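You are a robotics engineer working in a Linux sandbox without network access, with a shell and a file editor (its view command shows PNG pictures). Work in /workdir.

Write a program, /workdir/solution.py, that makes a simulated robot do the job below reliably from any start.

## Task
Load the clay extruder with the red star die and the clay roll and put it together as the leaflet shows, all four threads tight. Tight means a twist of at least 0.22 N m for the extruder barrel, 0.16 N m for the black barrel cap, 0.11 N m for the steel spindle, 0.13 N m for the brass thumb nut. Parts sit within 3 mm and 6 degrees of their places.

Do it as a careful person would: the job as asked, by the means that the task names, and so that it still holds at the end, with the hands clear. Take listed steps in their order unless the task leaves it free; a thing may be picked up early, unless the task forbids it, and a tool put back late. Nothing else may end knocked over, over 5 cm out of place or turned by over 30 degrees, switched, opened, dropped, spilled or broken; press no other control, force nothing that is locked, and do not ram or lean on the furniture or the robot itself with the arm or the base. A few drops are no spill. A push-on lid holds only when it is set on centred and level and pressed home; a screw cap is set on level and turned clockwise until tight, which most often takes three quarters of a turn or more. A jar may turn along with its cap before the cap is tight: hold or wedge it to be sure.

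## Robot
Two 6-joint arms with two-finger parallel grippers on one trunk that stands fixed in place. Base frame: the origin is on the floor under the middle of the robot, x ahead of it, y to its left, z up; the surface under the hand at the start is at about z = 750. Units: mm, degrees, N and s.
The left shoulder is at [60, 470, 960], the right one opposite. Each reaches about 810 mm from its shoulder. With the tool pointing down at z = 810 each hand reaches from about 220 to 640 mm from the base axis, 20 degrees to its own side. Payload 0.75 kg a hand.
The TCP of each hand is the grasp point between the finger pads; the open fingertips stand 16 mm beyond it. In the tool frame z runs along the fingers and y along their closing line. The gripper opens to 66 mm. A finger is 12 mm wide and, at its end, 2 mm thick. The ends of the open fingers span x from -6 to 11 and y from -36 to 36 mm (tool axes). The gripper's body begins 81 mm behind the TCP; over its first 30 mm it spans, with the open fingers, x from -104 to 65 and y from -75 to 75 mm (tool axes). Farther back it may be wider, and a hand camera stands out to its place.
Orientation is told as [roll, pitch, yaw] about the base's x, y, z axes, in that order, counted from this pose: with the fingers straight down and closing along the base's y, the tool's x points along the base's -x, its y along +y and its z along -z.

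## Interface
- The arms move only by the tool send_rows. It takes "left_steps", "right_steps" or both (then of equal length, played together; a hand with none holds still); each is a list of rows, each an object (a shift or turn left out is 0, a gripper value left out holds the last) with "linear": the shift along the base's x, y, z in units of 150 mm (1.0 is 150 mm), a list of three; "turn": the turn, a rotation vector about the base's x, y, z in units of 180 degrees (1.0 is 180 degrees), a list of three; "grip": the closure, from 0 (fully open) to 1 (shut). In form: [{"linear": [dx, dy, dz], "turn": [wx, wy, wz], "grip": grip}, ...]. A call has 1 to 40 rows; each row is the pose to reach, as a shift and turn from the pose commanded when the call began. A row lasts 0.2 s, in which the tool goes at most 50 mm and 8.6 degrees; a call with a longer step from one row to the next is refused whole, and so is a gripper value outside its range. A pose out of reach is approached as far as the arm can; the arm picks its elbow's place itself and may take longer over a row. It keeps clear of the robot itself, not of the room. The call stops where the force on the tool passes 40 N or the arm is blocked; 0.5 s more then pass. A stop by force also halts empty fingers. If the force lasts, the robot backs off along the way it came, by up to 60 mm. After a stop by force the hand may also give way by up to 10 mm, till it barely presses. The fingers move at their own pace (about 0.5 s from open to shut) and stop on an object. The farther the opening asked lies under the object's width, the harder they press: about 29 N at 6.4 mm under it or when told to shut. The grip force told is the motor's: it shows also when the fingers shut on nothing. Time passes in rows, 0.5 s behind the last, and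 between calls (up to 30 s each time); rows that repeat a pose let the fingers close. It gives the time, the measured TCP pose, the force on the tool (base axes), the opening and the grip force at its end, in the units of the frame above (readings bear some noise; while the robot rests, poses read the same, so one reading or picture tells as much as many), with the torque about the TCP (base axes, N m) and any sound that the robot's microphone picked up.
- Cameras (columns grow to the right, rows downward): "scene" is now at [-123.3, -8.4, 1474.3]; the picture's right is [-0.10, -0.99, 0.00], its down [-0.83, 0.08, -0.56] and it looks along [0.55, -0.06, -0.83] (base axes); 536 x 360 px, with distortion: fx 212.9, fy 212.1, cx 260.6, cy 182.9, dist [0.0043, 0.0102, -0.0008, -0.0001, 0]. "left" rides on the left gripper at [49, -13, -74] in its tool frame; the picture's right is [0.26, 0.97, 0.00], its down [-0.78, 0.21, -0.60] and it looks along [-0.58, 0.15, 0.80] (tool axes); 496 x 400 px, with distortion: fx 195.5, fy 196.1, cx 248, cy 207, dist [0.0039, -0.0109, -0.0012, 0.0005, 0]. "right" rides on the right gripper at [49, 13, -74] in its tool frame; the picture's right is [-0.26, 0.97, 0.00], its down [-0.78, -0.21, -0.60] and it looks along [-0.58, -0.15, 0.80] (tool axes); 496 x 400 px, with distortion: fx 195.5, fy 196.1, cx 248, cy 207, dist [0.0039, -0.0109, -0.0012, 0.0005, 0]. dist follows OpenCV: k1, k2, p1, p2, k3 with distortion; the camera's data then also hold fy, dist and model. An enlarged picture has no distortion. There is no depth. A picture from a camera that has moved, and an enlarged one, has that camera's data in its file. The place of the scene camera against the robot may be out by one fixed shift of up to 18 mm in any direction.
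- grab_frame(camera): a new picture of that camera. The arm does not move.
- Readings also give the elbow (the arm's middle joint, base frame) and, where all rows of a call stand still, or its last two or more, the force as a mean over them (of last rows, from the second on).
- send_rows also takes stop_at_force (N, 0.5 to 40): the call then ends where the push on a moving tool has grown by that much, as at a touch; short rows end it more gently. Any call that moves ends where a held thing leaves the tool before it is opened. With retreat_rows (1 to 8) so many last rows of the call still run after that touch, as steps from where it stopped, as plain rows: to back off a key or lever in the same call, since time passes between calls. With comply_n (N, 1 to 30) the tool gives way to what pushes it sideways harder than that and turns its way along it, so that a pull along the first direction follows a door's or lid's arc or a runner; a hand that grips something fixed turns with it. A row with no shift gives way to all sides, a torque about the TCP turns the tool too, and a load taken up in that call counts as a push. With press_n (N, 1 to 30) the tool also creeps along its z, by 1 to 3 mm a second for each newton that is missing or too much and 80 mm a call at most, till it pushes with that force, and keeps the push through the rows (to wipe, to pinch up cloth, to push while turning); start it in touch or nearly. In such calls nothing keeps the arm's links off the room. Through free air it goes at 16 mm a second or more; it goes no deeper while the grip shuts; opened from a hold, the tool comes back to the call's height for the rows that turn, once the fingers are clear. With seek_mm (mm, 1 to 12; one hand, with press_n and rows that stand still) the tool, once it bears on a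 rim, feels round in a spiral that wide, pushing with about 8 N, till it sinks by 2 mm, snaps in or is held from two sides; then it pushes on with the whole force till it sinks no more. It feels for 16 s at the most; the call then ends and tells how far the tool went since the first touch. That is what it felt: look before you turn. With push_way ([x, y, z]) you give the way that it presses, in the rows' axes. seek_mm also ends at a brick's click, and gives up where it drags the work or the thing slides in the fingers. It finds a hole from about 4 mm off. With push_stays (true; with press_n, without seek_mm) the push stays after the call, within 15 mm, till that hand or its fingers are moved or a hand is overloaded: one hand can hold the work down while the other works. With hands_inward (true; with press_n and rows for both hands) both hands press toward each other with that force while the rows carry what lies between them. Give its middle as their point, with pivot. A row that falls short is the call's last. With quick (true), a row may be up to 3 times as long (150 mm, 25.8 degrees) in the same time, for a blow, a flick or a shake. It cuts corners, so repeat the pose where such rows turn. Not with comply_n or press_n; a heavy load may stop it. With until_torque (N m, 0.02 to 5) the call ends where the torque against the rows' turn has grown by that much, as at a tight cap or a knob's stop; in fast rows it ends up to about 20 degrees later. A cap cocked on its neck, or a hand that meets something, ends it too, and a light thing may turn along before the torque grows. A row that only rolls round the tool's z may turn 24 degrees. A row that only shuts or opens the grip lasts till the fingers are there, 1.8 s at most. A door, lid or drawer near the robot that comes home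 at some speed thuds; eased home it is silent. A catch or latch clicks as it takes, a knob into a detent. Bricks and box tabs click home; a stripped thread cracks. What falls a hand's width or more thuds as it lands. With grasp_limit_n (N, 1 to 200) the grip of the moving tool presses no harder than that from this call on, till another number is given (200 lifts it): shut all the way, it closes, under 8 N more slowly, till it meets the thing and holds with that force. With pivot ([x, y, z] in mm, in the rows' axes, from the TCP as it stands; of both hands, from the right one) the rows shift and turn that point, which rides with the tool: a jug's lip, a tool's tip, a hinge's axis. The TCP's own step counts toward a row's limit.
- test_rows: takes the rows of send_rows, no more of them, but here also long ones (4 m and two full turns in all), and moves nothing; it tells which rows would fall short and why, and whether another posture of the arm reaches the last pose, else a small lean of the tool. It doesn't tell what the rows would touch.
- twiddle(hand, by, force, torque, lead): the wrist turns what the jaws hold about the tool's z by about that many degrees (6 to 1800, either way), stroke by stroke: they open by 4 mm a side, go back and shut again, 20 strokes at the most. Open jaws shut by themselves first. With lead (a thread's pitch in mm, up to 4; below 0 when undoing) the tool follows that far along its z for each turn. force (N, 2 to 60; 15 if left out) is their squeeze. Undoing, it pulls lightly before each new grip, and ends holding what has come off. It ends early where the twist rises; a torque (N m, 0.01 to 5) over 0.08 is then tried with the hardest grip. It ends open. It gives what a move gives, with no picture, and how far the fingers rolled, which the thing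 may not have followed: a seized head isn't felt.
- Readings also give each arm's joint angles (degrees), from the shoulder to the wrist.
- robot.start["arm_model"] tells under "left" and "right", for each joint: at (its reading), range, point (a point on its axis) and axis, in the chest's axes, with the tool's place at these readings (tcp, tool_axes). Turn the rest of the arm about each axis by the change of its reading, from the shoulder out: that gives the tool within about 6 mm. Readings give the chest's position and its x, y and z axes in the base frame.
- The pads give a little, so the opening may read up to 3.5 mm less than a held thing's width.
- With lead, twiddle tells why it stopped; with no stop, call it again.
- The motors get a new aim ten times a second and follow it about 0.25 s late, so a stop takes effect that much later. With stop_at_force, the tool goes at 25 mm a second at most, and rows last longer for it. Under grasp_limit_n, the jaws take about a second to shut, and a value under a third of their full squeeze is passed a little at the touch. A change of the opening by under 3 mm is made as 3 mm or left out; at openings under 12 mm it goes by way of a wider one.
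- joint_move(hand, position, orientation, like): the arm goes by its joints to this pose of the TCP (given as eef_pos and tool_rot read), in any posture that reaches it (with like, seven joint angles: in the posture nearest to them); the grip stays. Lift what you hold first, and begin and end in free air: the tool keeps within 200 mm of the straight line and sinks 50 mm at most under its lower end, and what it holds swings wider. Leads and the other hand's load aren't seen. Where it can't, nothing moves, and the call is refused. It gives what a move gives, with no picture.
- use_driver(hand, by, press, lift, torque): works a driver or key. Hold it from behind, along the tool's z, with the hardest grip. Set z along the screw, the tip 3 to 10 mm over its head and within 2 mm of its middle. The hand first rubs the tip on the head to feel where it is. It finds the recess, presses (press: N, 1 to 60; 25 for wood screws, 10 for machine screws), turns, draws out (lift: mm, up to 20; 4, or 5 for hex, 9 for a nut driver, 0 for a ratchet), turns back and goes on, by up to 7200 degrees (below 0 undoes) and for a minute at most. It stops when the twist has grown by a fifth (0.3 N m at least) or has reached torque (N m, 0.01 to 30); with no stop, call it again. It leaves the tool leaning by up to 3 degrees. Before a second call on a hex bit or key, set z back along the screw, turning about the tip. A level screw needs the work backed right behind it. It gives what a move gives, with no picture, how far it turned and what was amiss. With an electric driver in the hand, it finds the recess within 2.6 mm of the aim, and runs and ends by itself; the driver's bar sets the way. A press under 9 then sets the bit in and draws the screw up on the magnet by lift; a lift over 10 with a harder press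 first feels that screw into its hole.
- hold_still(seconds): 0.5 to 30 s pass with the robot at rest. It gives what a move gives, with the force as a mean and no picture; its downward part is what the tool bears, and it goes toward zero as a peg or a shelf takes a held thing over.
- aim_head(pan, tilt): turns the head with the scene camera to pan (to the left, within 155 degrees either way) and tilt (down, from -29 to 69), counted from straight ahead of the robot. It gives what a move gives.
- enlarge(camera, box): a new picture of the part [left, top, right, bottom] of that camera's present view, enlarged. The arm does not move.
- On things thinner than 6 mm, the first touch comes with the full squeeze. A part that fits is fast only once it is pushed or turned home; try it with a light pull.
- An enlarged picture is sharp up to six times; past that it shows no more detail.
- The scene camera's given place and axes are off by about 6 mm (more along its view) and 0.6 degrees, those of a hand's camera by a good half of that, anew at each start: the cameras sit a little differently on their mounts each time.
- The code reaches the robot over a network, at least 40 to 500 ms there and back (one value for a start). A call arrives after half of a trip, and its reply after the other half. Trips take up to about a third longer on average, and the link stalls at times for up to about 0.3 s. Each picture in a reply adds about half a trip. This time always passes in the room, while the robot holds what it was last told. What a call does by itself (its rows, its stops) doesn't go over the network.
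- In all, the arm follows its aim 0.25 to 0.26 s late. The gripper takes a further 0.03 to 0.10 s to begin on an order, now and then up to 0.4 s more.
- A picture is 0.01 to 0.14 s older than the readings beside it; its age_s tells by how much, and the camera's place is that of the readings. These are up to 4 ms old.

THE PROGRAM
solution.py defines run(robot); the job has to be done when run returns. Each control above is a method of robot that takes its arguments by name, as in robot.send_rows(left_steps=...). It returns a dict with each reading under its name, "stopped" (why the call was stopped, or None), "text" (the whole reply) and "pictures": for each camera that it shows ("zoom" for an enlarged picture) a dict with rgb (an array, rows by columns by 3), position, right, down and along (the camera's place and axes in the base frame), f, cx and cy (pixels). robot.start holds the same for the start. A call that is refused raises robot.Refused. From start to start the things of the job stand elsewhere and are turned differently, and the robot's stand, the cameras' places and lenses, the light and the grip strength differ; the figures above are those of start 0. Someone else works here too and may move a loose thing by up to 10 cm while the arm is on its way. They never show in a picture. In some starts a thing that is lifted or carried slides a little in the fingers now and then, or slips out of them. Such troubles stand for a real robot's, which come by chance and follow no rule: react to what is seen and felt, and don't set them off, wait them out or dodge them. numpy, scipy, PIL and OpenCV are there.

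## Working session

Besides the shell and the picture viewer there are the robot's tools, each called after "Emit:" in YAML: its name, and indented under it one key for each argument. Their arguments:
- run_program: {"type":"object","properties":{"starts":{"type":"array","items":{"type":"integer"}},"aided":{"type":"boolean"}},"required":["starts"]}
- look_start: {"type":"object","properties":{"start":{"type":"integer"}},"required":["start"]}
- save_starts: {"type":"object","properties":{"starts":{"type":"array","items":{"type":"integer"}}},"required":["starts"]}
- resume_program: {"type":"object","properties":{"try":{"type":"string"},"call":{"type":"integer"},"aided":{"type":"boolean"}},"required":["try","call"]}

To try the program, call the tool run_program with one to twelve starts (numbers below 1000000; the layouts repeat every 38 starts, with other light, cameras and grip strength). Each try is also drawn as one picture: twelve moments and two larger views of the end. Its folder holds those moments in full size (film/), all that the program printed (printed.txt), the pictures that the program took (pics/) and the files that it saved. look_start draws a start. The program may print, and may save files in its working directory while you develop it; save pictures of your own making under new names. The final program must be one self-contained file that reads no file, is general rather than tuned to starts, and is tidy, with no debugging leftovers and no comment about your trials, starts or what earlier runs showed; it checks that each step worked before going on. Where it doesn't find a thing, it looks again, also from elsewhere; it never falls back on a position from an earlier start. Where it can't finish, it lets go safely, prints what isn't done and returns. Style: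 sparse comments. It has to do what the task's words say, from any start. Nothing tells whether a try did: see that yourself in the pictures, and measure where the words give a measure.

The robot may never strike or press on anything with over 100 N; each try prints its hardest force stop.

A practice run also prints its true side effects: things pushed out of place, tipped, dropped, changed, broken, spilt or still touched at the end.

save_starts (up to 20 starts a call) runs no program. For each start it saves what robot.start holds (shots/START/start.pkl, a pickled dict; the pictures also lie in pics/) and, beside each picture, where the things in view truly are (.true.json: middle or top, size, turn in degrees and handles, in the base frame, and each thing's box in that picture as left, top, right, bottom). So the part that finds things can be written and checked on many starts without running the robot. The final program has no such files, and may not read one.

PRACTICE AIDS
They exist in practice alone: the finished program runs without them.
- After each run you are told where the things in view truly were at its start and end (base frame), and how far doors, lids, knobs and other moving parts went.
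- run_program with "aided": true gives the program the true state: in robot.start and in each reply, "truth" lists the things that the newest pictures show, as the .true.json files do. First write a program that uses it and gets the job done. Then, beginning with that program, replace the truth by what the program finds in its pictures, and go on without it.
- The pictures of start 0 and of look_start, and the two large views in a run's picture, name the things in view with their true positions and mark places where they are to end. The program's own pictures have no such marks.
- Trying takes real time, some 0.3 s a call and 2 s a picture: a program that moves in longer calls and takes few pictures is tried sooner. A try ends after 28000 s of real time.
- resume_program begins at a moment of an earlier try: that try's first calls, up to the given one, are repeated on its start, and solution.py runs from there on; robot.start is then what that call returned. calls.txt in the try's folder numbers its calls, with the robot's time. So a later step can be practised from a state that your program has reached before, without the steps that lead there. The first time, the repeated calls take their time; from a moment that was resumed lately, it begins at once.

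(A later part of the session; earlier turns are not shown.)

```bash
cd /workdir/dev; cat src/00_core.py src/10_robot.py
```

```text
"""Loads and assembles the clay extruder. Lengths are in mm, angles in degrees."""
import copy
import itertools

import cv2
import numpy as np
from scipy.ndimage import gaussian_filter1d
from scipy.optimize import least_squares
from scipy.spatial import ConvexHull
from scipy.spatial.transform import Rotation

TABLE_Z, BOARD_Z = 750.0, 760.0
BOARD_HALF = np.array([160.0, 400.0])
UP = np.array([0.0, 0.0, 1.0])


class Trouble(Exception):
    """A step did not work."""


# ---------------------------------------------------------------- geometry

def pose(at=(0, 0, 0), turn=(0, 0, 0)):
    T = np.eye(4)
    T[:3, :3] = cv2.Rodrigues(np.radians(np.array(turn, float)))[0]
    T[:3, 3] = at
    return T


def shift(x=0.0, y=0.0, z=0.0):
    return pose((x, y, z))


def spin(axis, angle):
    """Turn about the x (0), y (1) or z (2) axis; the angle may be an array."""
    a = np.radians(angle)
    T = np.zeros(np.shape(a) + (4, 4))
    i, j = (axis + 1) % 3, (axis + 2) % 3
    T[..., 3, 3] = T[..., axis, axis] = 1
    T[..., i, i] = T[..., j, j] = np.cos(a)
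    T[..., j, i] = np.sin(a)
    T[..., i, j] = -np.sin(a)
    return T


def inv(T):
    return np.linalg.inv(T)


def carry(T, points):
    return np.asarray(points, float) @ T[:3, :3].T + T[:3, 3]


def turn_between(A, B):
    return Rotation.from_matrix(B[:3, :3] @ A[:3, :3].T).as_rotvec(degrees=True)


def nudged(T, by=(0, 0, 0), turn=(0, 0, 0), about=None):
    """T turned about a point (its own origin by default) and shifted, in base axes."""
    about = T[:3, 3] if about is None else np.asarray(about, float)
    return pose(about + by, turn) @ pose(-about) @ T


def norm(v):
    return np.linalg.norm(v, axis=-1)


def unit(v):
    return v / np.maximum(norm(v), 1e-9)[..., None]


def wrap(angle, period=360.0):
    return (angle + period / 2) % period - period / 2


def angle_between(a, b):
    return np.degrees(np.arccos(np.clip(np.sum(unit(a) * unit(b), -1), -1, 1)))


def turn_onto(a, b):
    return unit(np.cross(a, b)) * angle_between(a, b)


def heading(v):
    return np.degrees(np.arctan2(v[1], v[0]))


# ---------------------------------------------------------------- arm kinematics

TOOL_DOWN = spin(1, 180.0)
UPPER, CRANK, FOREARM, HAND = 300.0, 60.0, 300.0, 199.6
JOINT_LOW = np.array([-175.0, -104, 2, -175, -105, -175])
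JOINT_HIGH = np.array([175.0, 70, 178, 175, 126, 175])


def shoulder(side):
    return np.array([60.0, 470.0 * side, 960.0])


def links(side, q):
    """Frames at the shoulder, elbow, wrist and TCP."""
    q = np.moveaxis(np.asarray(q, float), -1, 0)
    upper = pose(shoulder(side)) @ spin(2, -side * q[0]) @ spin(1, q[1])
    elbow = upper @ shift(CRANK, 0, UPPER) @ spin(1, q[2])
    wrist = elbow @ shift(z=FOREARM) @ spin(2, -side * q[3]) @ spin(1, q[4])
    return upper, elbow, wrist, wrist @ spin(2, -side * q[5]) @ shift(z=HAND)


def forward(side, q):
    return links(side, q)[3]


def inverse(side, T):
    """Both wrist postures for each pose, shape (..., 2, 6); NaN where out of reach."""
    d = T[..., :3, 3] - HAND * T[..., :3, 2] - shoulder(side)
    upper, crank = np.hypot(CRANK, UPPER), np.degrees(np.arctan2(CRANK, UPPER))
    cos = (norm(d) ** 2 - upper ** 2 - FOREARM ** 2) / (2 * upper * FOREARM)
    bend = np.arccos(np.clip(cos, -1, 1))
    swing = np.degrees(np.arctan2(d[..., 1], d[..., 0]))
    lean = np.degrees(np.arctan2(norm(d[..., :2]), d[..., 2])
                      - np.arctan2(FOREARM * np.sin(bend), upper + FOREARM * np.cos(bend)))
    bend = np.degrees(bend)
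    M = spin(1, -lean - bend) @ spin(2, -swing) @ T
    roll = np.degrees(np.arctan2(M[..., 1, 2], M[..., 0, 2]))
    pitch = np.degrees(np.arccos(np.clip(M[..., 2, 2], -1, 1)))
    twist = np.degrees(np.arctan2(M[..., 2, 1], -M[..., 2, 0]))
    q = np.stack([np.stack([-side * swing, lean - crank, bend + crank, wrap(-side * roll + flip),
                            sign * pitch, wrap(-side * twist + flip)], -1)
                  for sign, flip in ((1, 0), (-1, 180))], -2)
    return np.where((np.abs(cos) <= 1)[..., None, None], q, np.nan)


def nearest_posture(side, T, near):
    both = near + wrap(inverse(side, T) - near)
    return both[np.argmin(np.abs(both - near).sum(-1))]


def droop(side, q):
    """How far the joints give under the arm's own weight."""
    _, elbow, wrist, tool = links(side, q)
    out = unit((wrist[:3, 3] - shoulder(side)) * [1, 1, 0])
    e, w, t = ((T[:3, 3] - shoulder(side)) @ out for T in (elbow, wrist, tool @ shift(z=-120)))
    return np.array([0, 1.33 * (e + t) + 0.7 * w, 0.66 * (w - e) + 1.25 * (t - e), 0, 0, 0]) / 1000


# ---------------------------------------------------------------- robot

class Link:
    """Passes calls to the robot and keeps the newest readings."""

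    def __init__(self, robot):
        self.robot = robot
        self.state = dict(robot.start)

    def call(self, name, **arguments):
        try:
            reply = getattr(self.robot, name)(**arguments)
        except self.robot.Refused as refusal:
            raise Trouble(f"{name} was refused: {refusal}") from refusal
        self.state.update(reply)
        return reply

    def shoot(self, camera, box=None):
        if box is None:
            return self.call("grab_frame", camera=camera)["pictures"][camera]
        return self.call("enlarge", camera=camera, box=[int(v) for v in box])["pictures"]["zoom"]


class View:
    """A picture with its lens and its place."""

    def __init__(self, shot):
        self.rgb = np.ascontiguousarray(shot["rgb"][..., :3])
        self.size = np.array(self.rgb.shape[1::-1])
        self.focal = np.array([shot["f"], shot.get("fy", shot["f"])], float)
        self.centre = np.array([shot["cx"], shot["cy"]], float)
        self.dist = shot.get("dist")
        u, _, v = np.linalg.svd(np.stack([shot["right"], shot["down"], shot["along"]], 1))
        self.told = pose(shot["position"])
        self.told[:3, :3] = u @ v
        self.pose = self.told

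    @property
    def eye(self):
        return self.pose[:3, 3]

    def project(self, points):
        d = (np.asarray(points, float) - self.eye) @ self.pose[:3, :3]
        xy = d[..., :2] / np.maximum(d[..., 2:], 1e-3)
        if self.dist is not None:
            k1, k2, p1, p2, k3 = self.dist
            x, y = np.moveaxis(np.clip(xy, -3, 3), -1, 0)
            r = x * x + y * y
            gain = r * (k1 + r * (k2 + r * k3))
            bent = np.stack([x * gain + 2 * p1 * x * y + p2 * (r + 2 * x * x),
                             y * gain + 2 * p2 * x * y + p1 * (r + 2 * y * y)], -1)
            xy = xy + bent * (r < 4)[..., None]
        return xy * self.focal + self.centre

    def ray(self, uv):
        """The way that a pixel looks, leaving distortion aside."""
        return self.pose[:3, :3] @ np.r_[(uv - self.centre) / self.focal, 1]

    def margin(self, uv):
        return np.minimum(uv, self.size - 1 - uv).min(-1)

    def sample(self, uv, image=None):
        grid = np.clip(uv, -9, 9999).astype(np.float32)
        image = self.rgb if image is None else image
        return cv2.remap(image, grid[..., 0], grid[..., 1], cv2.INTER_LINEAR, borderMode=cv2.BORDER_REPLICATE)


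class Camera:
    """Wide and enlarged pictures of one camera."""

    def __init__(self, link, name):
        self.link, self.name = link, name
        self.lens = View(link.robot.start["pictures"][name])

    def wide(self):
        self.lens = View(self.link.shoot(self.name))
        self.lens.pose = self.camera_now()
        return copy.copy(self.lens)

    def close_up(self, points, most=6.0):
        """An enlarged picture that takes in these points, or None if they are out of view."""
        self.lens.pose = self.camera_now()
        uv, size = self.lens.project(points), self.lens.size
        low, high = np.clip(uv.min(0), 0, size), np.clip(uv.max(0), 0, size)
        if (high - low).min() < 2:
            return None
        half = size / 2 * np.clip(((high - low) / size).max(), 1 / most, 0.8)
        middle = np.clip((low + high) / 2, half, size - half)
        view = View(self.link.shoot(self.name, np.r_[middle - half, middle + half]))
        view.pose = self.camera_now()
        return view


class Head(Camera):
    def __init__(self, link):
        super().__init__(link, "scene")
        self.correction = np.eye(4)

    def camera_now(self):
        return self.correction @ self.lens.told


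class Arm(Camera):
    """One arm with its camera. Poses and joint angles are true ones: the readings plus fitted errors."""

    LEAST_STEP = np.array([0.04, 0.06, 0.08, 0.03, 0.03, 0.1])
    FRICTION = np.array([0.25, 0.27, 0.17, 0.08, 0.08, 0.15])
    ERROR_SPREAD = np.array([2, 1, 1, 4, 4, 4, 0.4, 0.4, 0.4, 4, 4, 4, 12, 12, 5, 0.8])
    OPEN = 66.0

    def __init__(self, link, name):
        super().__init__(link, name)
        self.side = 1 if name == "left" else -1
        self.mount = inv(self.told_pose()) @ self.lens.told
        self.errors = np.zeros(16)
        self.sightings = []
        self.slack, self.bias = np.zeros(6), np.zeros(6)
        self.aim = self.told_pose()
        self.held = None
        self.home = inverse(self.side, shift(300, 470 * self.side, 1040) @ TOOL_DOWN)[0]

    def reading(self, what):
        return np.array(self.link.state[f"{self.name}_{what}"], float)

    def told_pose(self):
        T = pose(self.reading("eef_pos"))
        T[:3, :3] = Rotation.from_euler("xyz", self.reading("tool_rot"), degrees=True).as_matrix()
        return T @ TOOL_DOWN

    def told_joints(self):
        near = np.delete(self.reading("joint angles"), 2)
        q = nearest_posture(self.side, self.told_pose(), near)
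        return near if np.isnan(q).any() else q

    @property
    def joints(self):
        return self.told_joints() + self.errors[:6]

    @property
    def tool(self):
        return self.tool_at(self.joints)

    @property
    def width(self):
        return float(self.reading("gripper_width"))

    @property
    def parked(self):
        return np.abs(self.joints - self.home).max() < 8

    @property
    def carried(self):
        """The pose of what the hand holds."""
        return self.tool @ inv(self.held.tool)

    def load(self):
        """Points of what the hand holds, in the tool frame."""
        if self.held is None:
            return None
        shape = self.held.kind.shape
        return carry(inv(self.held.tool), np.r_[shape.corners, shape.edges[::4, :3]])

    def base(self, errors=None):
        errors = self.errors if errors is None else errors
        return nudged(np.eye(4), errors[12:15], (0, 0, errors[15]), about=shoulder(self.side))

    def tool_at(self, q):
        return self.base() @ forward(self.side, q)

    def postures(self, T):
        return inverse(self.side, inv(self.base()) @ T)

    def posture_near(self, T, near):
        return nearest_posture(self.side, inv(self.base()) @ T, near)

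    def camera_at(self, told_joints, errors):
        tool = self.base(errors) @ forward(self.side, told_joints + errors[:6])
        return tool @ nudged(self.mount, errors[9:12], errors[6:9])

    def camera_now(self):
        return self.camera_at(self.told_joints(), self.errors)

    def learn(self, seen, weight):
        """Fits joint offsets, camera mount and base shift to the places where the camera found itself."""
        self.sightings.append((self.told_joints(), seen, weight))
        joints, places, weights = (np.array(column) for column in zip(*self.sightings))

        def misfit(errors):
            T = self.camera_at(joints, errors)
            turn = Rotation.from_matrix(places[:, :3, :3] @ T[:, :3, :3].transpose(0, 2, 1))
            gap = np.c_[turn.as_rotvec(degrees=True), places[:, :3, 3] - T[:, :3, 3]]
            return np.r_[np.einsum("nij,nj->ni", weights, gap).ravel(), errors / self.ERROR_SPREAD]

        self.errors = least_squares(misfit, self.errors, loss="soft_l1", f_scale=2.0).x

    def command(self, told, slack):
        """The joint commands under which the arm rests there, each joint led by its friction."""
        sag = droop(self.side, told)
        return told - sag + (self.FRICTION + 0.37 * np.abs(sag)) * slack + self.bias

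    def strain(self):
        """How far each joint's command lies beyond the one that would just hold it where it is."""
        told = self.told_joints()
        return np.nan_to_num(nearest_posture(self.side, self.aim, told) - self.command(told, self.slack))

    def follow(self, path, **options):
        """Plays joint waypoints; a plain number among them is an opening for the fingers."""
        at, slack, last = self.told_joints(), np.zeros(6), self.aim
        rows = []
        for q in path:
            if np.isscalar(q):
                rows += [(last, {"grip": float(np.clip(1 - q / self.OPEN, 0, 1))})] * 2
                continue
            q = q - self.errors[:6]
            moves = np.abs(q - at) > self.LEAST_STEP
            slack, at = np.where(moves, np.sign(q - at), slack), np.where(moves, q, at)
            T = forward(self.side, self.command(at, slack))
            gap, turn = T[:3, 3] - last[:3, 3], turn_between(last, T)
            count = int(max(norm(gap) / 45, norm(turn) / 8.4)) + 1
            rows += [(nudged(last, gap * k / count, turn * k / count), {}) for k in range(1, count + 1)]
            last, self.slack = T, slack
        for batch in np.array_split(np.arange(len(rows)), (len(rows) + 39) // 40):
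            origin, self.aim = self.aim, rows[batch[-1]][0]
            steps = [{"linear": list((T[:3, 3] - origin[:3, 3]) / 150), "turn": list(turn_between(origin, T) / 180), **grip}
                     for T, grip in (rows[k] for k in batch)]
            self.check(self.link.call("send_rows", **{f"{self.name}_steps": steps}, **options))

    def check(self, reply):
        if reply["stopped"]:
            self.aim, self.slack = forward(self.side, self.command(self.told_joints(), 0)), np.zeros(6)
            raise Trouble(f"the {self.name} arm: {reply['stopped']}")

    def relax(self):
        """Stops pushing on whatever the hand touches."""
        self.follow([self.joints] * 2)

    def line_path(self, T, q, step, about=None):
        """Joint waypoints that carry a point of the tool straight to where pose T puts it."""
        here = self.tool_at(q)
        about = np.zeros(3) if about is None else about
        start = carry(here, about)
        gap, turn = carry(T, about) - start, turn_between(here, T)
        count = int(np.ceil(max(norm(gap) / step, norm(turn) / 5, 1)))
        path = []
        for part in np.arange(1, count + 1) / count:
            q = self.posture_near(nudged(here, gap * part, turn * part, start), q)
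            if np.isnan(q).any():
                raise Trouble(f"the {self.name} arm cannot reach that far")
            path.append(q)
        return path

    def line(self, T, step=20.0):
        self.follow(self.line_path(T, self.joints, step))

    def settle(self, T, within, tip=(0, 0, 0), upright=0.2):
        """Brings a point of the tool to its place by as few joints as will do; the height counts less."""
        scale = np.diag([1, 1, upright])
        for _ in range(5):
            q = self.joints

            def gap(joints):
                now = self.tool_at(joints)
                return np.r_[scale @ (carry(T, tip) - carry(now, tip)), 0.7 * turn_between(now, T)]

            left = gap(q)
            if norm(left) < within:
                break
            J = np.array([left - gap(q + 0.1 * d) for d in np.eye(6)]).T / 0.1
            for free in ([3, 4, 5], [0, 3, 4, 5], [0, 2, 3, 4, 5], [0, 1, 2, 3, 4, 5]):
                A = J[:, free]
                step = np.zeros(6)
                step[free] = np.linalg.solve(A.T @ A + 0.01 * np.eye(len(free)), A.T @ left)
                if norm(left - J @ step) < 0.7 * within:
                    break
            count = int(np.ceil(max(norm(left[:3]) / 15, norm(left[3:]) / 3)))
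            path = [q + step * k / count for k in range(1, count + 1)]
            self.follow(path + path[-1:])
            note("   settle", left[:3], step, self.joints - q, self.bias)
            self.bias = np.clip(self.bias + 0.3 * self.strain() * np.abs(self.slack), -0.8, 0.8)
        return norm(scale @ (carry(T, tip) - carry(self.tool, tip)))

    def swing(self, q, halvings=4):
        """Goes to a posture by the joints, in pieces if need be."""
        start, told = self.told_joints(), q - self.errors[:6]
        where = forward(self.side, np.linspace(start, told, 13))[:, :3, 3]
        bulge = norm(where - np.linspace(where[0], where[-1], 13)).max()
        if not halvings or (bulge < 170 and where[:, 2].min() > where[[0, -1], 2].min() - 35):
            slack = np.where(np.abs(told - start) > 0.5, np.sign(told - start), 0)
            self.bias *= 0.7
            T = forward(self.side, self.command(told, slack)) @ TOOL_DOWN
            try:
                reply = self.link.call(
                    "joint_move", hand=self.name, position=list(T[:3, 3]), like=list(np.insert(told, 2, 0.0)),
                    orientation=list(Rotation.from_matrix(T[:3, :3]).as_euler("xyz", degrees=True)))
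            except Trouble:
                if not halvings:
                    raise
            else:
                self.slack, self.aim = slack, T @ TOOL_DOWN
                return self.check(reply)
        between = (self.joints + q) / 2
        between[4] = np.copysign(max(abs(between[4]), 8), between[4])
        self.swing(between, halvings - 1)
        self.swing(q, halvings - 1)

    def grip(self, width, **options):
        self.follow([width], **options)

    def rest(self, seconds=0.5):
        return self.link.call("hold_still", seconds=seconds)
```

```bash
cd /workdir/dev; cat src/20_board.py src/30_shapes.py src/40_parts.py
```

```text
# ---------------------------------------------------------------- the board as a map

def tones(rgb):
    """Log brightness of green, and the log ratios red/green and green/blue."""
    log = np.log(rgb.astype(np.float32) + 8)
    return log[..., 1], log[..., 0] - log[..., 1], log[..., 1] - log[..., 2]


def woody(rgb):
    light, red, yellow = tones(cv2.GaussianBlur(rgb, (0, 0), 0.8))
    return ((light > 3.8) & (red > 0.07) & (red < 0.5) & (yellow > 0.12) & (yellow < 0.75)
            & (red < 1.1 * yellow + 0.05) & (red > 0.3 * yellow))


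def erode(mask, size):
    return cv2.erode(mask.astype(np.uint8), np.ones((size, size), np.uint8)) > 0


def masked_blur(image, mask, sigma):
    mask = mask.astype(np.float32)
    return cv2.GaussianBlur(image * mask, (0, 0), sigma) / np.maximum(cv2.GaussianBlur(mask, (0, 0), sigma), 1e-3)


def grain(image, mask, sigma):
    """Band-passed texture of even contrast."""
    band = masked_blur(image, mask, sigma) - masked_blur(image, mask, 3 * sigma)
    weight = cv2.blur(mask.astype(np.float32), (31, 31))
    power = cv2.blur(band * band * mask, (31, 31)) / np.maximum(weight, 1e-3)
    return band / (np.sqrt(np.maximum(power, 0)) + 0.003)


def plane_grid(half, step, z):
    x, y = np.meshgrid(np.arange(-half[0], half[0] + 1e-6, step), np.arange(-half[1], half[1] + 1e-6, step),
                       indexing="ij")
    return np.stack([x, y, np.full_like(x, z)], -1)


class Board:
    """Finds the board, fixes the scene camera by its edges and keeps a top view of its grain."""

    CELL = 1.25

    def __init__(self, head):
        self.frame = self.find(head.wide())
        self.tiles = self.tiles_of(head)
        self.fit_edges(head)
        local = plane_grid(BOARD_HALF + 50, self.CELL, 0.0)
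        self.grid = carry(self.frame, local)
        self.top = np.zeros(local.shape, np.uint8)
        best = np.zeros(local.shape[:2])
        for tile in self.tiles:
            uv = tile.project(self.grid)
            better = tile.margin(uv) > best
            self.top[better], best[better] = tile.sample(uv)[better], tile.margin(uv)[better]
        self.bare = erode(woody(self.top) & (np.abs(local[..., :2]) < BOARD_HALF).all(-1), 3)

    def colour(self, view):
        seen = view.sample(view.project(self.grid[::4, ::4]))
        wood = woody(seen) & self.bare[::4, ::4]
        return np.median(seen[wood] if wood.sum() > 50 else self.top[self.bare], 0)

    def tiles_of(self, camera, wide=False):
        """Enlarged pictures of the board, or of the table round it too."""
        corners = block_corners(-130, 130, -143, 143, 0, 0)
        spots = itertools.product((-95, 95, 285)[:2 + wide], (-330, -110, 110, 330, -550, 550)[:4 + 2 * wide])
        tiles = [camera.close_up(carry(self.frame, corners + [x, y, 0])) for x, y in spots]
        return [tile for tile in tiles if tile is not None]

    @staticmethod
    def find(view):
        best = (0.0, None)
        for yaw in np.arange(-20, 20.1, 1.0):
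            frame = pose((480, 0, BOARD_Z), (0, 0, yaw))
            grid = carry(frame, plane_grid((380, 720), 4.0, 0.0))
            uv = view.project(grid)
            wood = (woody(view.sample(uv)) & (view.margin(uv) > 0)).astype(np.float32)
            inner, outer = (cv2.blur(wood, size, borderType=cv2.BORDER_CONSTANT) for size in ((201, 81), (211, 91)))
            score = 2 * inner - outer * 211 * 91 / (201 * 81)
            if score.max() > best[0]:
                best = (score.max(), pose(grid[np.unravel_index(score.argmax(), score.shape)], (0, 0, yaw)))
        if best[0] < 0.45:
            raise Trouble("the board is not to be seen")
        return best[1]

    def fit_edges(self, head):
        along = np.linspace(-0.97, 0.97, 100)
        local, outward = [], []
        for axis, sign in itertools.product((0, 1), (-1, 1)):
            normal = sign * np.eye(3)[axis]
            local += [normal * BOARD_HALF[axis] + np.eye(3)[1 - axis] * BOARD_HALF[1 - axis] * t for t in along]
            outward += [normal] * len(along)
        points, outward = carry(self.frame, local), np.array(outward) @ self.frame[:3, :3].T
        for reach in (25.0, 6.0, 2.0):
            offsets = np.arange(-reach - 2, reach + 2, 0.2)
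            found = []
            for tile in self.tiles:
                uv = tile.project(points[:, None] + outward[:, None] * offsets[:, None])
                seen = (tile.margin(uv) > 2).all(1)
                if seen.any():
                    rgb = tile.sample(uv[seen], tile.rgb.astype(np.float32))
                    fall = -gaussian_filter1d(rgb[..., 0] - 0.5 * rgb[..., 2], 2.5, axis=1, order=1)
                    offset = offsets[fall[:, 6:-6].argmax(1) + 6]
                    found.append(np.c_[points[seen] + outward[seen] * offset[:, None], points[seen], outward[seen]])
            found = np.concatenate(found)
            eye = self.tiles[0].eye

            def misfit(x):
                rays = (found[:, :3] - eye) @ pose(turn=x[:3])[:3, :3].T
                hits = eye + x[3:] + rays * (BOARD_Z - eye[2] - x[5]) / rays[:, 2:]
                return np.r_[np.sum((hits - found[:, 3:6]) * found[:, 6:], 1), x * 0.002]

            fit = least_squares(misfit, np.zeros(6), loss="cauchy", f_scale=reach / 10)
            head.correction = nudged(head.correction, fit.x[3:], fit.x[:3], about=eye)
            for tile in self.tiles:
                tile.pose = head.camera_now()
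        if np.median(np.abs(fit.fun)) > 0.6:
            raise Trouble("the board's edges do not fit")

    def ground_steps(self, field, points, mask, eye, cell):
        """How the field's values at the ground points change as the camera turns and shifts."""
        slope = np.stack([g[mask] / cell for g in np.gradient(field)], 1) @ self.frame[:2, :2].T
        rays = points[mask] - eye
        slope = np.c_[slope, -np.sum(slope * rays[:, :2], 1) / rays[:, 2]]
        return np.c_[np.cross(rays, slope) * np.pi / 180, slope]

    def pull_by_colour(self, view):
        points = self.grid[::3, ::3]
        wanted = tones(cv2.GaussianBlur(self.top, (0, 0), 1.5)[::3, ::3])[1:]
        lit = erode(cv2.GaussianBlur(view.rgb, (0, 0), 1).max(2) > 75, 5).astype(np.uint8)
        for sigma in (8, 8, 6, 6, 4, 4, 3, 3, 2, 2, 2):
            uv = view.project(points)
            mask = (view.margin(uv) > 2) & (view.sample(uv, lit) > 0)
            mask &= norm(points - view.eye) < 3 * (view.eye[2] - BOARD_Z)
            if mask.sum() < 300:
                return
            J, r = [], []
            for seen, known in zip(tones(view.sample(uv))[1:], wanted):
                seen, known = masked_blur(seen, mask, sigma), masked_blur(known, mask, sigma)
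                J.append(self.ground_steps((seen + known) / 2, points, mask, view.eye, 3 * self.CELL))
                r.append((seen - known)[mask] - np.median((seen - known)[mask]))
            J, r = np.concatenate(J), np.concatenate(r)
            weighted = J / (1 + (r / 0.06) ** 2)[:, None]
            H = weighted.T @ J
            H += np.diag([0, 0, 0, 1, 1, 1]) * 0.3 * np.trace(H[3:, 3:]) + 1e-9 * np.eye(6)
            x = np.linalg.solve(H, weighted.T @ r)
            view.pose = nudged(view.pose, x[3:], x[:3])

    def locate(self, view, rough):
        """Where a hand camera is, by the board's grain: (pose, weight matrix), or None."""
        guess = view.pose
        if rough:
            self.pull_by_colour(view)
        light = np.log(view.rgb.astype(np.float32).sum(2) + 10)
        known_light = np.log(self.top.astype(np.float32).sum(2) + 10)
        wood = erode(woody(view.rgb), 5).astype(np.uint8)
        near = norm(self.grid - view.eye) < min(450, 3.5 * (view.eye[2] - BOARD_Z))
        match, H = 0.0, None
        if near.sum() > 4000:
            rows, columns = (slice(index.min(), index.max() + 1) for index in np.nonzero(near))
            points = self.grid[rows, columns]
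            for sigma, rounds in ((2.2, 7 if rough else 3), (1.1, 6)):
                uv = view.project(points)
                mask = (view.margin(uv) > 3) & (view.sample(uv, wood) > 0) & (self.bare & near)[rows, columns]
                core = erode(mask, 5)
                if core.sum() < 3000:
                    match = 0.0
                    break
                known = grain(known_light[rows, columns], mask, sigma)
                for _ in range(rounds):
                    seen = grain(view.sample(view.project(points), light), mask, sigma)
                    J = self.ground_steps((seen + known) / 2, points, core, view.eye, self.CELL)
                    r = (seen - known)[core]
                    weighted = J / (1 + (r / 0.6) ** 2)[:, None]
                    H = weighted.T @ J + 1e-6 * np.eye(6)
                    x = 1.5 * np.linalg.solve(H, weighted.T @ r)
                    view.pose = nudged(view.pose, x[3:], x[:3])
                match = np.corrcoef(seen[core], known[core])[0, 1]
        found, view.pose = view.pose, guess
        if not match > 0.6:
            return None
        spread = 12 * np.linalg.inv(H) + np.diag([0.04, 0.04, 0.04, 0.15, 0.15, 0.15]) ** 2
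        return found, np.linalg.cholesky(np.linalg.inv(spread)).T


# ---------------------------------------------------------------- shapes and their edges in pictures

def circle(radius, z, count=None, x=0.0):
    count = count or int(np.clip(radius * 2.4, 16, 48))
    a = np.linspace(0, 2 * np.pi, count, endpoint=False)
    return np.c_[x + radius * np.cos(a), radius * np.sin(a), np.full(count, z), -np.sin(a), np.cos(a), 0 * a]


def segment(a, b, step=4.0):
    a, b = np.array(a, float), np.array(b, float)
    count = int(np.clip(norm(b - a) / step, 3, 16))
    return np.c_[a + np.outer((np.arange(count) + 0.5) / count, b - a), np.tile(unit(b - a), (count, 1))]


def rectangle(x0, x1, y0, y1, z):
    corners = [(x0, y0, z), (x1, y0, z), (x1, y1, z), (x0, y1, z)]
    return np.concatenate([segment(corners[k - 1], corners[k]) for k in range(4)])


class Solid:
    """A union of convex pieces, each given by its corner points."""

    def __init__(self, pieces):
        self.pieces = [np.array(piece, float) for piece in pieces]
        planes = [np.unique(ConvexHull(piece).equations.round(5), axis=0) for piece in self.pieces]
        self.starts = np.cumsum([0] + [len(p) for p in planes[:-1]])
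        self.planes = np.concatenate(planes)
        self.corners = np.concatenate(self.pieces)
        self.middle = (self.corners.min(0) + self.corners.max(0)) / 2
        self.radius = norm(self.corners - self.middle).max()

    def gap(self, points):
        """A lower bound of each point's distance; negative inside."""
        heights = points @ self.planes[:, :3].T + self.planes[:, 3]
        return np.maximum.reduceat(heights, self.starts, axis=-1).min(-1)

    def hides(self, points, eye, grow=-0.15):
        near, far = (p @ self.planes[:, :3].T + self.planes[:, 3] - grow for p in (points, eye))
        cut = near / np.where(near == far, 1e-9, near - far)
        enter = np.maximum.reduceat(np.where(near > 0, np.where(far > 0, 2, cut), 0), self.starts, axis=-1)
        leave = np.minimum.reduceat(np.where(far > 0, cut, 1), self.starts, axis=-1)
        return (enter < leave).any(-1)


def drum_corners(radius, low, high, x=0.0):
    return np.r_[circle(radius, low, 20, x), circle(radius, high, 20, x)][:, :3]


def block_corners(*limits):
    return np.array(list(itertools.product(limits[:2], limits[2:4], limits[4:])), float)


class Shape(Solid):
    """Drums (radius, low, high, x) and blocks (x0, x1, y0, y1, z0, z1), with further edges drawn on them."""

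    def __init__(self, drums=(), blocks=(), marks=(), rims=True):
        self.drums = [tuple(drum) + (0.0,) * (4 - len(drum)) for drum in drums]
        super().__init__([drum_corners(*drum) for drum in self.drums] + [block_corners(*b) for b in blocks])
        edges = list(marks)
        for radius, low, high, x in self.drums if rims else ():
            edges += [circle(radius, low, x=x), circle(radius, high, x=x)]
        for x0, x1, y0, y1, z0, z1 in blocks if rims else ():
            edges += [rectangle(x0, x1, y0, y1, z0), rectangle(x0, x1, y0, y1, z1)]
            edges += [segment((x, y, z0), (x, y, z1)) for x in (x0, x1) for y in (y0, y1)]
        self.edges = np.concatenate(edges)
        self.skin = self.spread_points(0.8)

    def spread_points(self, inset, step=4.0):
        """Points just under the surface."""
        low, high = self.corners.min(0), self.corners.max(0)
        step = max(step, self.radius / 11)
        axes = [np.linspace(a + inset, b - inset, int((b - a) / step) + 2) for a, b in zip(low, high)]
        points = np.stack(np.meshgrid(*axes), -1).reshape(-1, 3)
        gap = self.gap(points)
        return points[(gap < -inset / 2) & (gap > -step)]

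    def outline(self, eye):
        """The edge points that can be seen from there, with their directions."""
        edges = [self.edges]
        for radius, low, high, x in self.drums:
            d = eye[:2] - [x, 0]
            if norm(d) > radius + 1:
                for a in np.arctan2(d[1], d[0]) + np.array([-1, 1]) * np.arccos(radius / norm(d)):
                    foot = [x + radius * np.cos(a), radius * np.sin(a)]
                    edges.append(segment(foot + [low], foot + [high], 2.5))
        edges = np.concatenate(edges)
        return edges[~self.hides(edges[:, :3], eye)]


def in_sight(view, points, screens):
    """Which points are in the picture and not behind one of the screens, each a solid and its pose."""
    free = (view.margin(view.project(points)) > 3) & ((points - view.eye) @ view.pose[:3, 2] > 5)
    for solid, T in screens:
        if free.any():
            back = inv(T)
            free[free] = ~solid.hides(carry(back, points[free]), carry(back, view.eye), grow=0.8)
    return free


def drawn(shape, T, view, screens=()):
    """Visible edge points in the shape's frame, their pixels, and the edges' normals in the picture."""
    edges = shape.outline(carry(inv(T), view.eye))
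    edges = edges[in_sight(view, carry(T, edges[:, :3]), screens)]
    uv = view.project(carry(T, edges[:, :3]))
    along = unit(view.project(carry(T, edges[:, :3] + 0.1 * edges[:, 3:])) - uv)
    return edges[:, :3], uv, along[:, ::-1] * [1, -1]


def pixels_per_mm(view, point):
    return view.focal[0] / max((point - view.eye) @ view.pose[:3, 2], 10)


def shading(view):
    """Brightness and colour channels in which a step of 1 is a clear edge."""
    if not hasattr(view, "shading"):
        log = np.log(cv2.GaussianBlur(view.rgb.astype(np.float32), (0, 0), 0.7) + 25)
        view.shading = np.dstack([5 * log.mean(2), 9 * (log[..., 0] - log[..., 1]), 7 * (log[..., 1] - log[..., 2])])
    return view.shading


def nearest_edges(view, uv, normals, reach):
    """Offset along each normal to the likeliest edge, and that edge's strength between 0 and 1."""
    offsets = np.arange(-np.ceil(reach) - 5, np.ceil(reach) + 5.1, 0.5)
    line = uv[:, None] + normals[:, None] * offsets[:, None]
    aside = 1.5 * normals[:, None, ::-1] * [1, -1]
    profile = sum(view.sample(line + k * aside, shading(view)) for k in (-1, 0, 1)) / 3
    sharp, soft = (gaussian_filter1d(profile, s, axis=1, order=1, mode="nearest") for s in (1.4, 7.0))
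    step = norm(sharp - 0.7 * soft) * 9
    middle, before, after = step[:, 1:-1], step[:, :-2], step[:, 2:]
    strength = middle / (middle + 0.5) * ((middle >= before) & (middle >= after)) * (np.abs(offsets[1:-1]) <= reach)
    best = (strength * np.exp(-0.7 * (offsets[1:-1] / reach) ** 2)).argmax(1)
    b, m, a, s = (v[np.arange(len(uv)), best] for v in (before, middle, after, strength))
    return offsets[1:-1][best] + 0.25 * np.clip((b - a) / np.minimum(b - 2 * m + a, -1e-6), -1, 1), s


def fit_shape(shape, T, sights, spread, reaches):
    """Fits a pose to edges. Sights are (view, screens); spread holds the prior's turns and shifts.

    Returns the pose and the share of the visible edges that the pictures bear out, also in the worst direction."""
    prior = T
    for reach in reaches:
        found = []
        for view, screens in sights:
            points, uv, normals = drawn(shape, T, view, screens)
            if len(points) > 5:
                scale = pixels_per_mm(view, carry(T, shape.middle))
                offset, strength = nearest_edges(view, uv, normals, max(reach * scale, 1.5))
                found.append((view, points, normals, np.sum(uv * normals, 1) + offset, strength,
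                              max(reach * scale / 3, 0.5)))
        if not found:
            return T, 0.0
        for _ in range(4):
            centre = carry(T, shape.middle)
            H = np.diag(1 / np.square(spread))
            g = H @ np.r_[turn_between(T, prior), carry(prior, shape.middle) - centre]
            hits = []
            for view, points, normals, target, strength, noise in found:
                world = carry(T, points)
                uv = view.project(world)
                slope = np.stack([np.sum((view.project(world + 0.1 * d) - uv) * normals, 1) for d in np.eye(3)], 1) * 10
                J, r = np.c_[np.cross(world - centre, slope) * np.pi / 180, slope], target - np.sum(uv * normals, 1)
                weighted = J * (strength / (1 + (r / noise) ** 2) ** 2 / (2 * noise) ** 2)[:, None]
                H, g = H + weighted.T @ J, g + weighted.T @ r
                hits.append(np.minimum(1.6 * strength, 1) * (np.abs(r) < 2.2 * noise))
            x = np.linalg.solve(H, g)
            T = nudged(T, x[3:], x[:3], centre)
    hits, normals = np.concatenate(hits), np.concatenate([sight[2] for sight in found])
    borne, drawn_all = (normals.T * hits) @ normals, normals.T @ normals
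    worst = np.linalg.eigvals(np.linalg.solve(drawn_all + np.eye(2), borne + hits.mean() * np.eye(2))).real.min()
    return T, (hits.mean() + worst) / 2


def pooled(field, stride, pad):
    size = (stride + 1) | 1
    field = cv2.GaussianBlur(cv2.dilate(field, np.ones((size, size), np.uint8)), (0, 0), 0.4 * stride)
    return np.pad(field[::stride, ::stride], pad)


def edge_fields(view):
    """Edge strength in eight directions."""
    if not hasattr(view, "fields"):
        sharp = 0.6 * (shading(view) - 0.7 * cv2.GaussianBlur(shading(view), (0, 0), 3.5))
        gx, gy = cv2.Sobel(sharp, -1, 1, 0), cv2.Sobel(sharp, -1, 0, 1)
        xx, xy, yy = ((a * b).sum(2) for a, b in ((gx, gx), (gx, gy), (gy, gy)))
        step, angle = np.sqrt(xx + yy), np.arctan2(2 * xy, xx - yy)
        strength = step ** 2 / (step ** 2 + 0.16) * (step > 0.75 * cv2.dilate(step, np.ones((5, 5), np.uint8)))
        view.fields = [(strength * np.maximum(np.cos(angle - k * np.pi / 4), 0) ** 3).astype(np.float32)
                       for k in range(8)]
    return view.fields


def search(shape, poses, view, screens, span, step, paint=None, across=UP):
    """Slides each pose's outline over the picture. Gives (score, pose moved square to `across`), best first."""
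    scale = pixels_per_mm(view, carry(poses[0], shape.middle))
    stride = max(int(round(step * scale)), 1)
    cells = int(span * scale / stride) + 1
    fields = [pooled(field, stride, cells + 1) for field in edge_fields(view)]
    fields = [field - 0.7 * cv2.blur(field, (13, 13)) for field in fields]
    if paint is not None:
        fields.append(np.pad(cv2.blur(paint, (stride, stride))[::stride, ::stride], cells + 1))
    windows = np.lib.stride_tricks.sliding_window_view(np.array(fields), (2 * cells + 1,) * 2, axis=(1, 2))

    def mean(layers, uv):
        column, row = np.round(uv / stride).astype(int).T + 1
        return windows[layers, row, column].mean(0)

    found = []
    for T in poses:
        _, uv, normals = drawn(shape, T, view, screens)
        if len(uv) < 12:
            continue
        score = mean(np.round(np.arctan2(normals[:, 1], normals[:, 0]) * 8 / np.pi).astype(int) % 8, uv)
        if paint is not None:
            skin = carry(T, shape.skin[::len(shape.skin) // 90 + 1])
            score = score + 0.4 * mean(8, np.clip(view.project(skin), 0, view.size - 1))
        moved = (np.array(np.unravel_index(score.argmax(), score.shape))[::-1] - cells) * stride
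        middle = carry(T, shape.middle)
        ray = view.ray(view.project(middle) + moved)
        found.append((score.max(), pose(view.eye + ray * ((middle - view.eye) @ across) / (ray @ across) - middle) @ T))
    return sorted(found, key=lambda pair: -pair[0])


# ---------------------------------------------------------------- the parts, each with z up as assembled

class Grip:
    """The fingers close along the part's y, on its point (x, 0, height), and their tips reach beyond that point."""

    def __init__(self, width, height, reach, pitch, x=0.0, cost=0.0):
        self.width, self.pitch, self.cost = width, pitch, cost
        self.opening = min(Arm.OPEN, width + 16)
        self.kind = None
        self.tool = (shift(x, 0, height) @ spin(1, pitch) @ TOOL_DOWN
                     @ shift(-2.5 * abs(np.sin(np.radians(pitch))), 0, reach - FINGER_TIP))

    def measured(self, tool, place):
        """This grip as it has come out."""
        grip = copy.copy(self)
        grip.tool = inv(place) @ tool
        return grip

    def fits(self, width):
        return abs(width - self.width + 1.2) < 2.8


class Kind:
    def __init__(self, name, shape, colour, rests, grips=(), period=0, squeeze=200.0):
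        self.name, self.shape, self.colour, self.grips = name, shape, colour, grips
        self.period, self.squeeze = period, squeeze
        self.rests = [self.resting(tilt) for tilt in rests]
        self.turns = spin(2, np.arange(0, 360, period or 15))
        for grip in grips:
            grip.kind = self

    def resting(self, tilt):
        T = spin(1, tilt) @ pose(-self.shape.middle)
        return shift(z=-carry(T, self.shape.corners)[:, 2].min()) @ T


def grips(width, height, reach, pitches, cost=0.0, x=0.0, best=0):
    """A fan of grips; leaning ones sit higher, so that the fingertips stay level."""
    return [Grip(width, height + 3 * abs(np.sin(np.radians(2 * pitch))), reach, pitch, x,
                 cost + abs(abs(pitch) - best) / 30) for pitch in pitches]


FINGER_TIP = 16.0
FROM_ABOVE = (0, -15, 15, -28, 28, -40, -52)
LEANING = (-28, -40, -52)
ACROSS = (-90, 90, -75, 75, -60, 60, -105, 105, -120, 120)
FROM_BELOW = (180, 160, -160, 135, -135)

STAND = Kind("stand", Shape(
    [(20, 60, 74), (7, 12, 50, 49), (7, 12, 50, -49)],
    [(-79.5, 79.5, -59.5, 59.5, 0, 12), (-59.5, 59.5, -27.7, 27.7, 50, 60), (29, 33, -40, 40, 12, 16),
     (-33, -29, -40, 40, 12, 16), (-33, 33, 43, 47, 12, 21)],
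    [circle(11.7, 74), circle(10.2, 72.5)]), "green", [0], grips(56, 53, 9, FROM_ABOVE), 180)
DIE = Kind("red star die", Shape([(18.6, 8, 18), (9.6, 0, 8)]), "red", [0, 180, 90, 42],
           grips(37, 12.5, 5, FROM_ABOVE) + grips(37, 13, 7, ACROSS + FROM_BELOW, 2, best=90))
BARREL = Kind("barrel", Shape([(26, 0, 26), (18, 26, 92)], marks=[circle(20.9, 0), circle(15, 92)]), "grey",
              [97, 0, 180], grips(36, 50, 10, ACROSS, best=80) + grips(36, 72, 10, ACROSS, 0.7, best=80)
              + grips(36, 78, 10, FROM_ABOVE, 0.5))
CLAY = Kind("clay roll", Shape([(13.9, 2, 54), (12, 0, 56)], marks=[circle(12, 0), circle(12, 56)], rims=False),
            "clay", [0, 90], grips(28, 48, 6, FROM_ABOVE) + grips(28, 38, 8, ACROSS, 1, best=75), squeeze=4.0)
PISTON = Kind("piston", Shape([(14.5, 0, 12), (7, 12, 24)]), "brass", [0, 90, 112, 180],
              grips(14, 18.5, 5, FROM_ABOVE) + grips(29, 7, 7, ACROSS + FROM_BELOW, 2, best=90))
CAP = Kind("barrel cap", Shape([(23.9, 0, 33), (10.9, 33, 40)], marks=[circle(6.8, 40), circle(18.8, 0)]), "black",
           [0, 90, 180], grips(48, 22, 9, FROM_ABOVE) + grips(48, 18, 10, ACROSS + FROM_BELOW, 2, best=90))
SPINDLE = Kind("spindle", Shape([(4.5, 0, 37), (14.9, 37, 49), (5.6, 49, 59), (2.9, 59, 72)]), "grey", [90, -90],
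               grips(30, 43, 8, ACROSS + (-45, 45), best=75))
HANDLE = Kind("handle bar", Shape(blocks=[(-54.7, 54.7, -10.7, 10.7, 0, 12)], marks=[rectangle(-5.3, 5.3, -5.3, 5.3, 12)]),
              "orange", [0], grips(22, 7, 5, FROM_ABOVE) + grips(22, 7, 5, LEANING, 2, -18) + grips(22, 7, 5, LEANING, 5, -36), 180)
NUT = Kind("thumb nut", Shape([(13.2, 0, 13)], marks=[circle(3.2, 13), circle(3.2, 0)]), "brass", [0, 90],
           grips(27, 7.5, 5, FROM_ABOVE) + grips(27, 6.5, 7, ACROSS, 2, best=90))
SLIDE = Kind("catch slide", Shape(blocks=[(-54.8, 54.8, -26.8, 26.8, 0, 15.5)], marks=[rectangle(-51.5, 51.5, -23.5, 23.5, 16)]),
             "white", [0], grips(54, 10.5, 5, LEANING, x=-46) + grips(54, 9, 5, FROM_ABOVE), 180)
BLUE_DIE = Kind("blue die", DIE.shape, "blue", [0])
YELLOW_DIE = Kind("yellow die", DIE.shape, "yellow", [0])
LOOSE = (SLIDE, HANDLE, BLUE_DIE, YELLOW_DIE, DIE, CLAY, CAP, BARREL, NUT, PISTON, SPINDLE)
```

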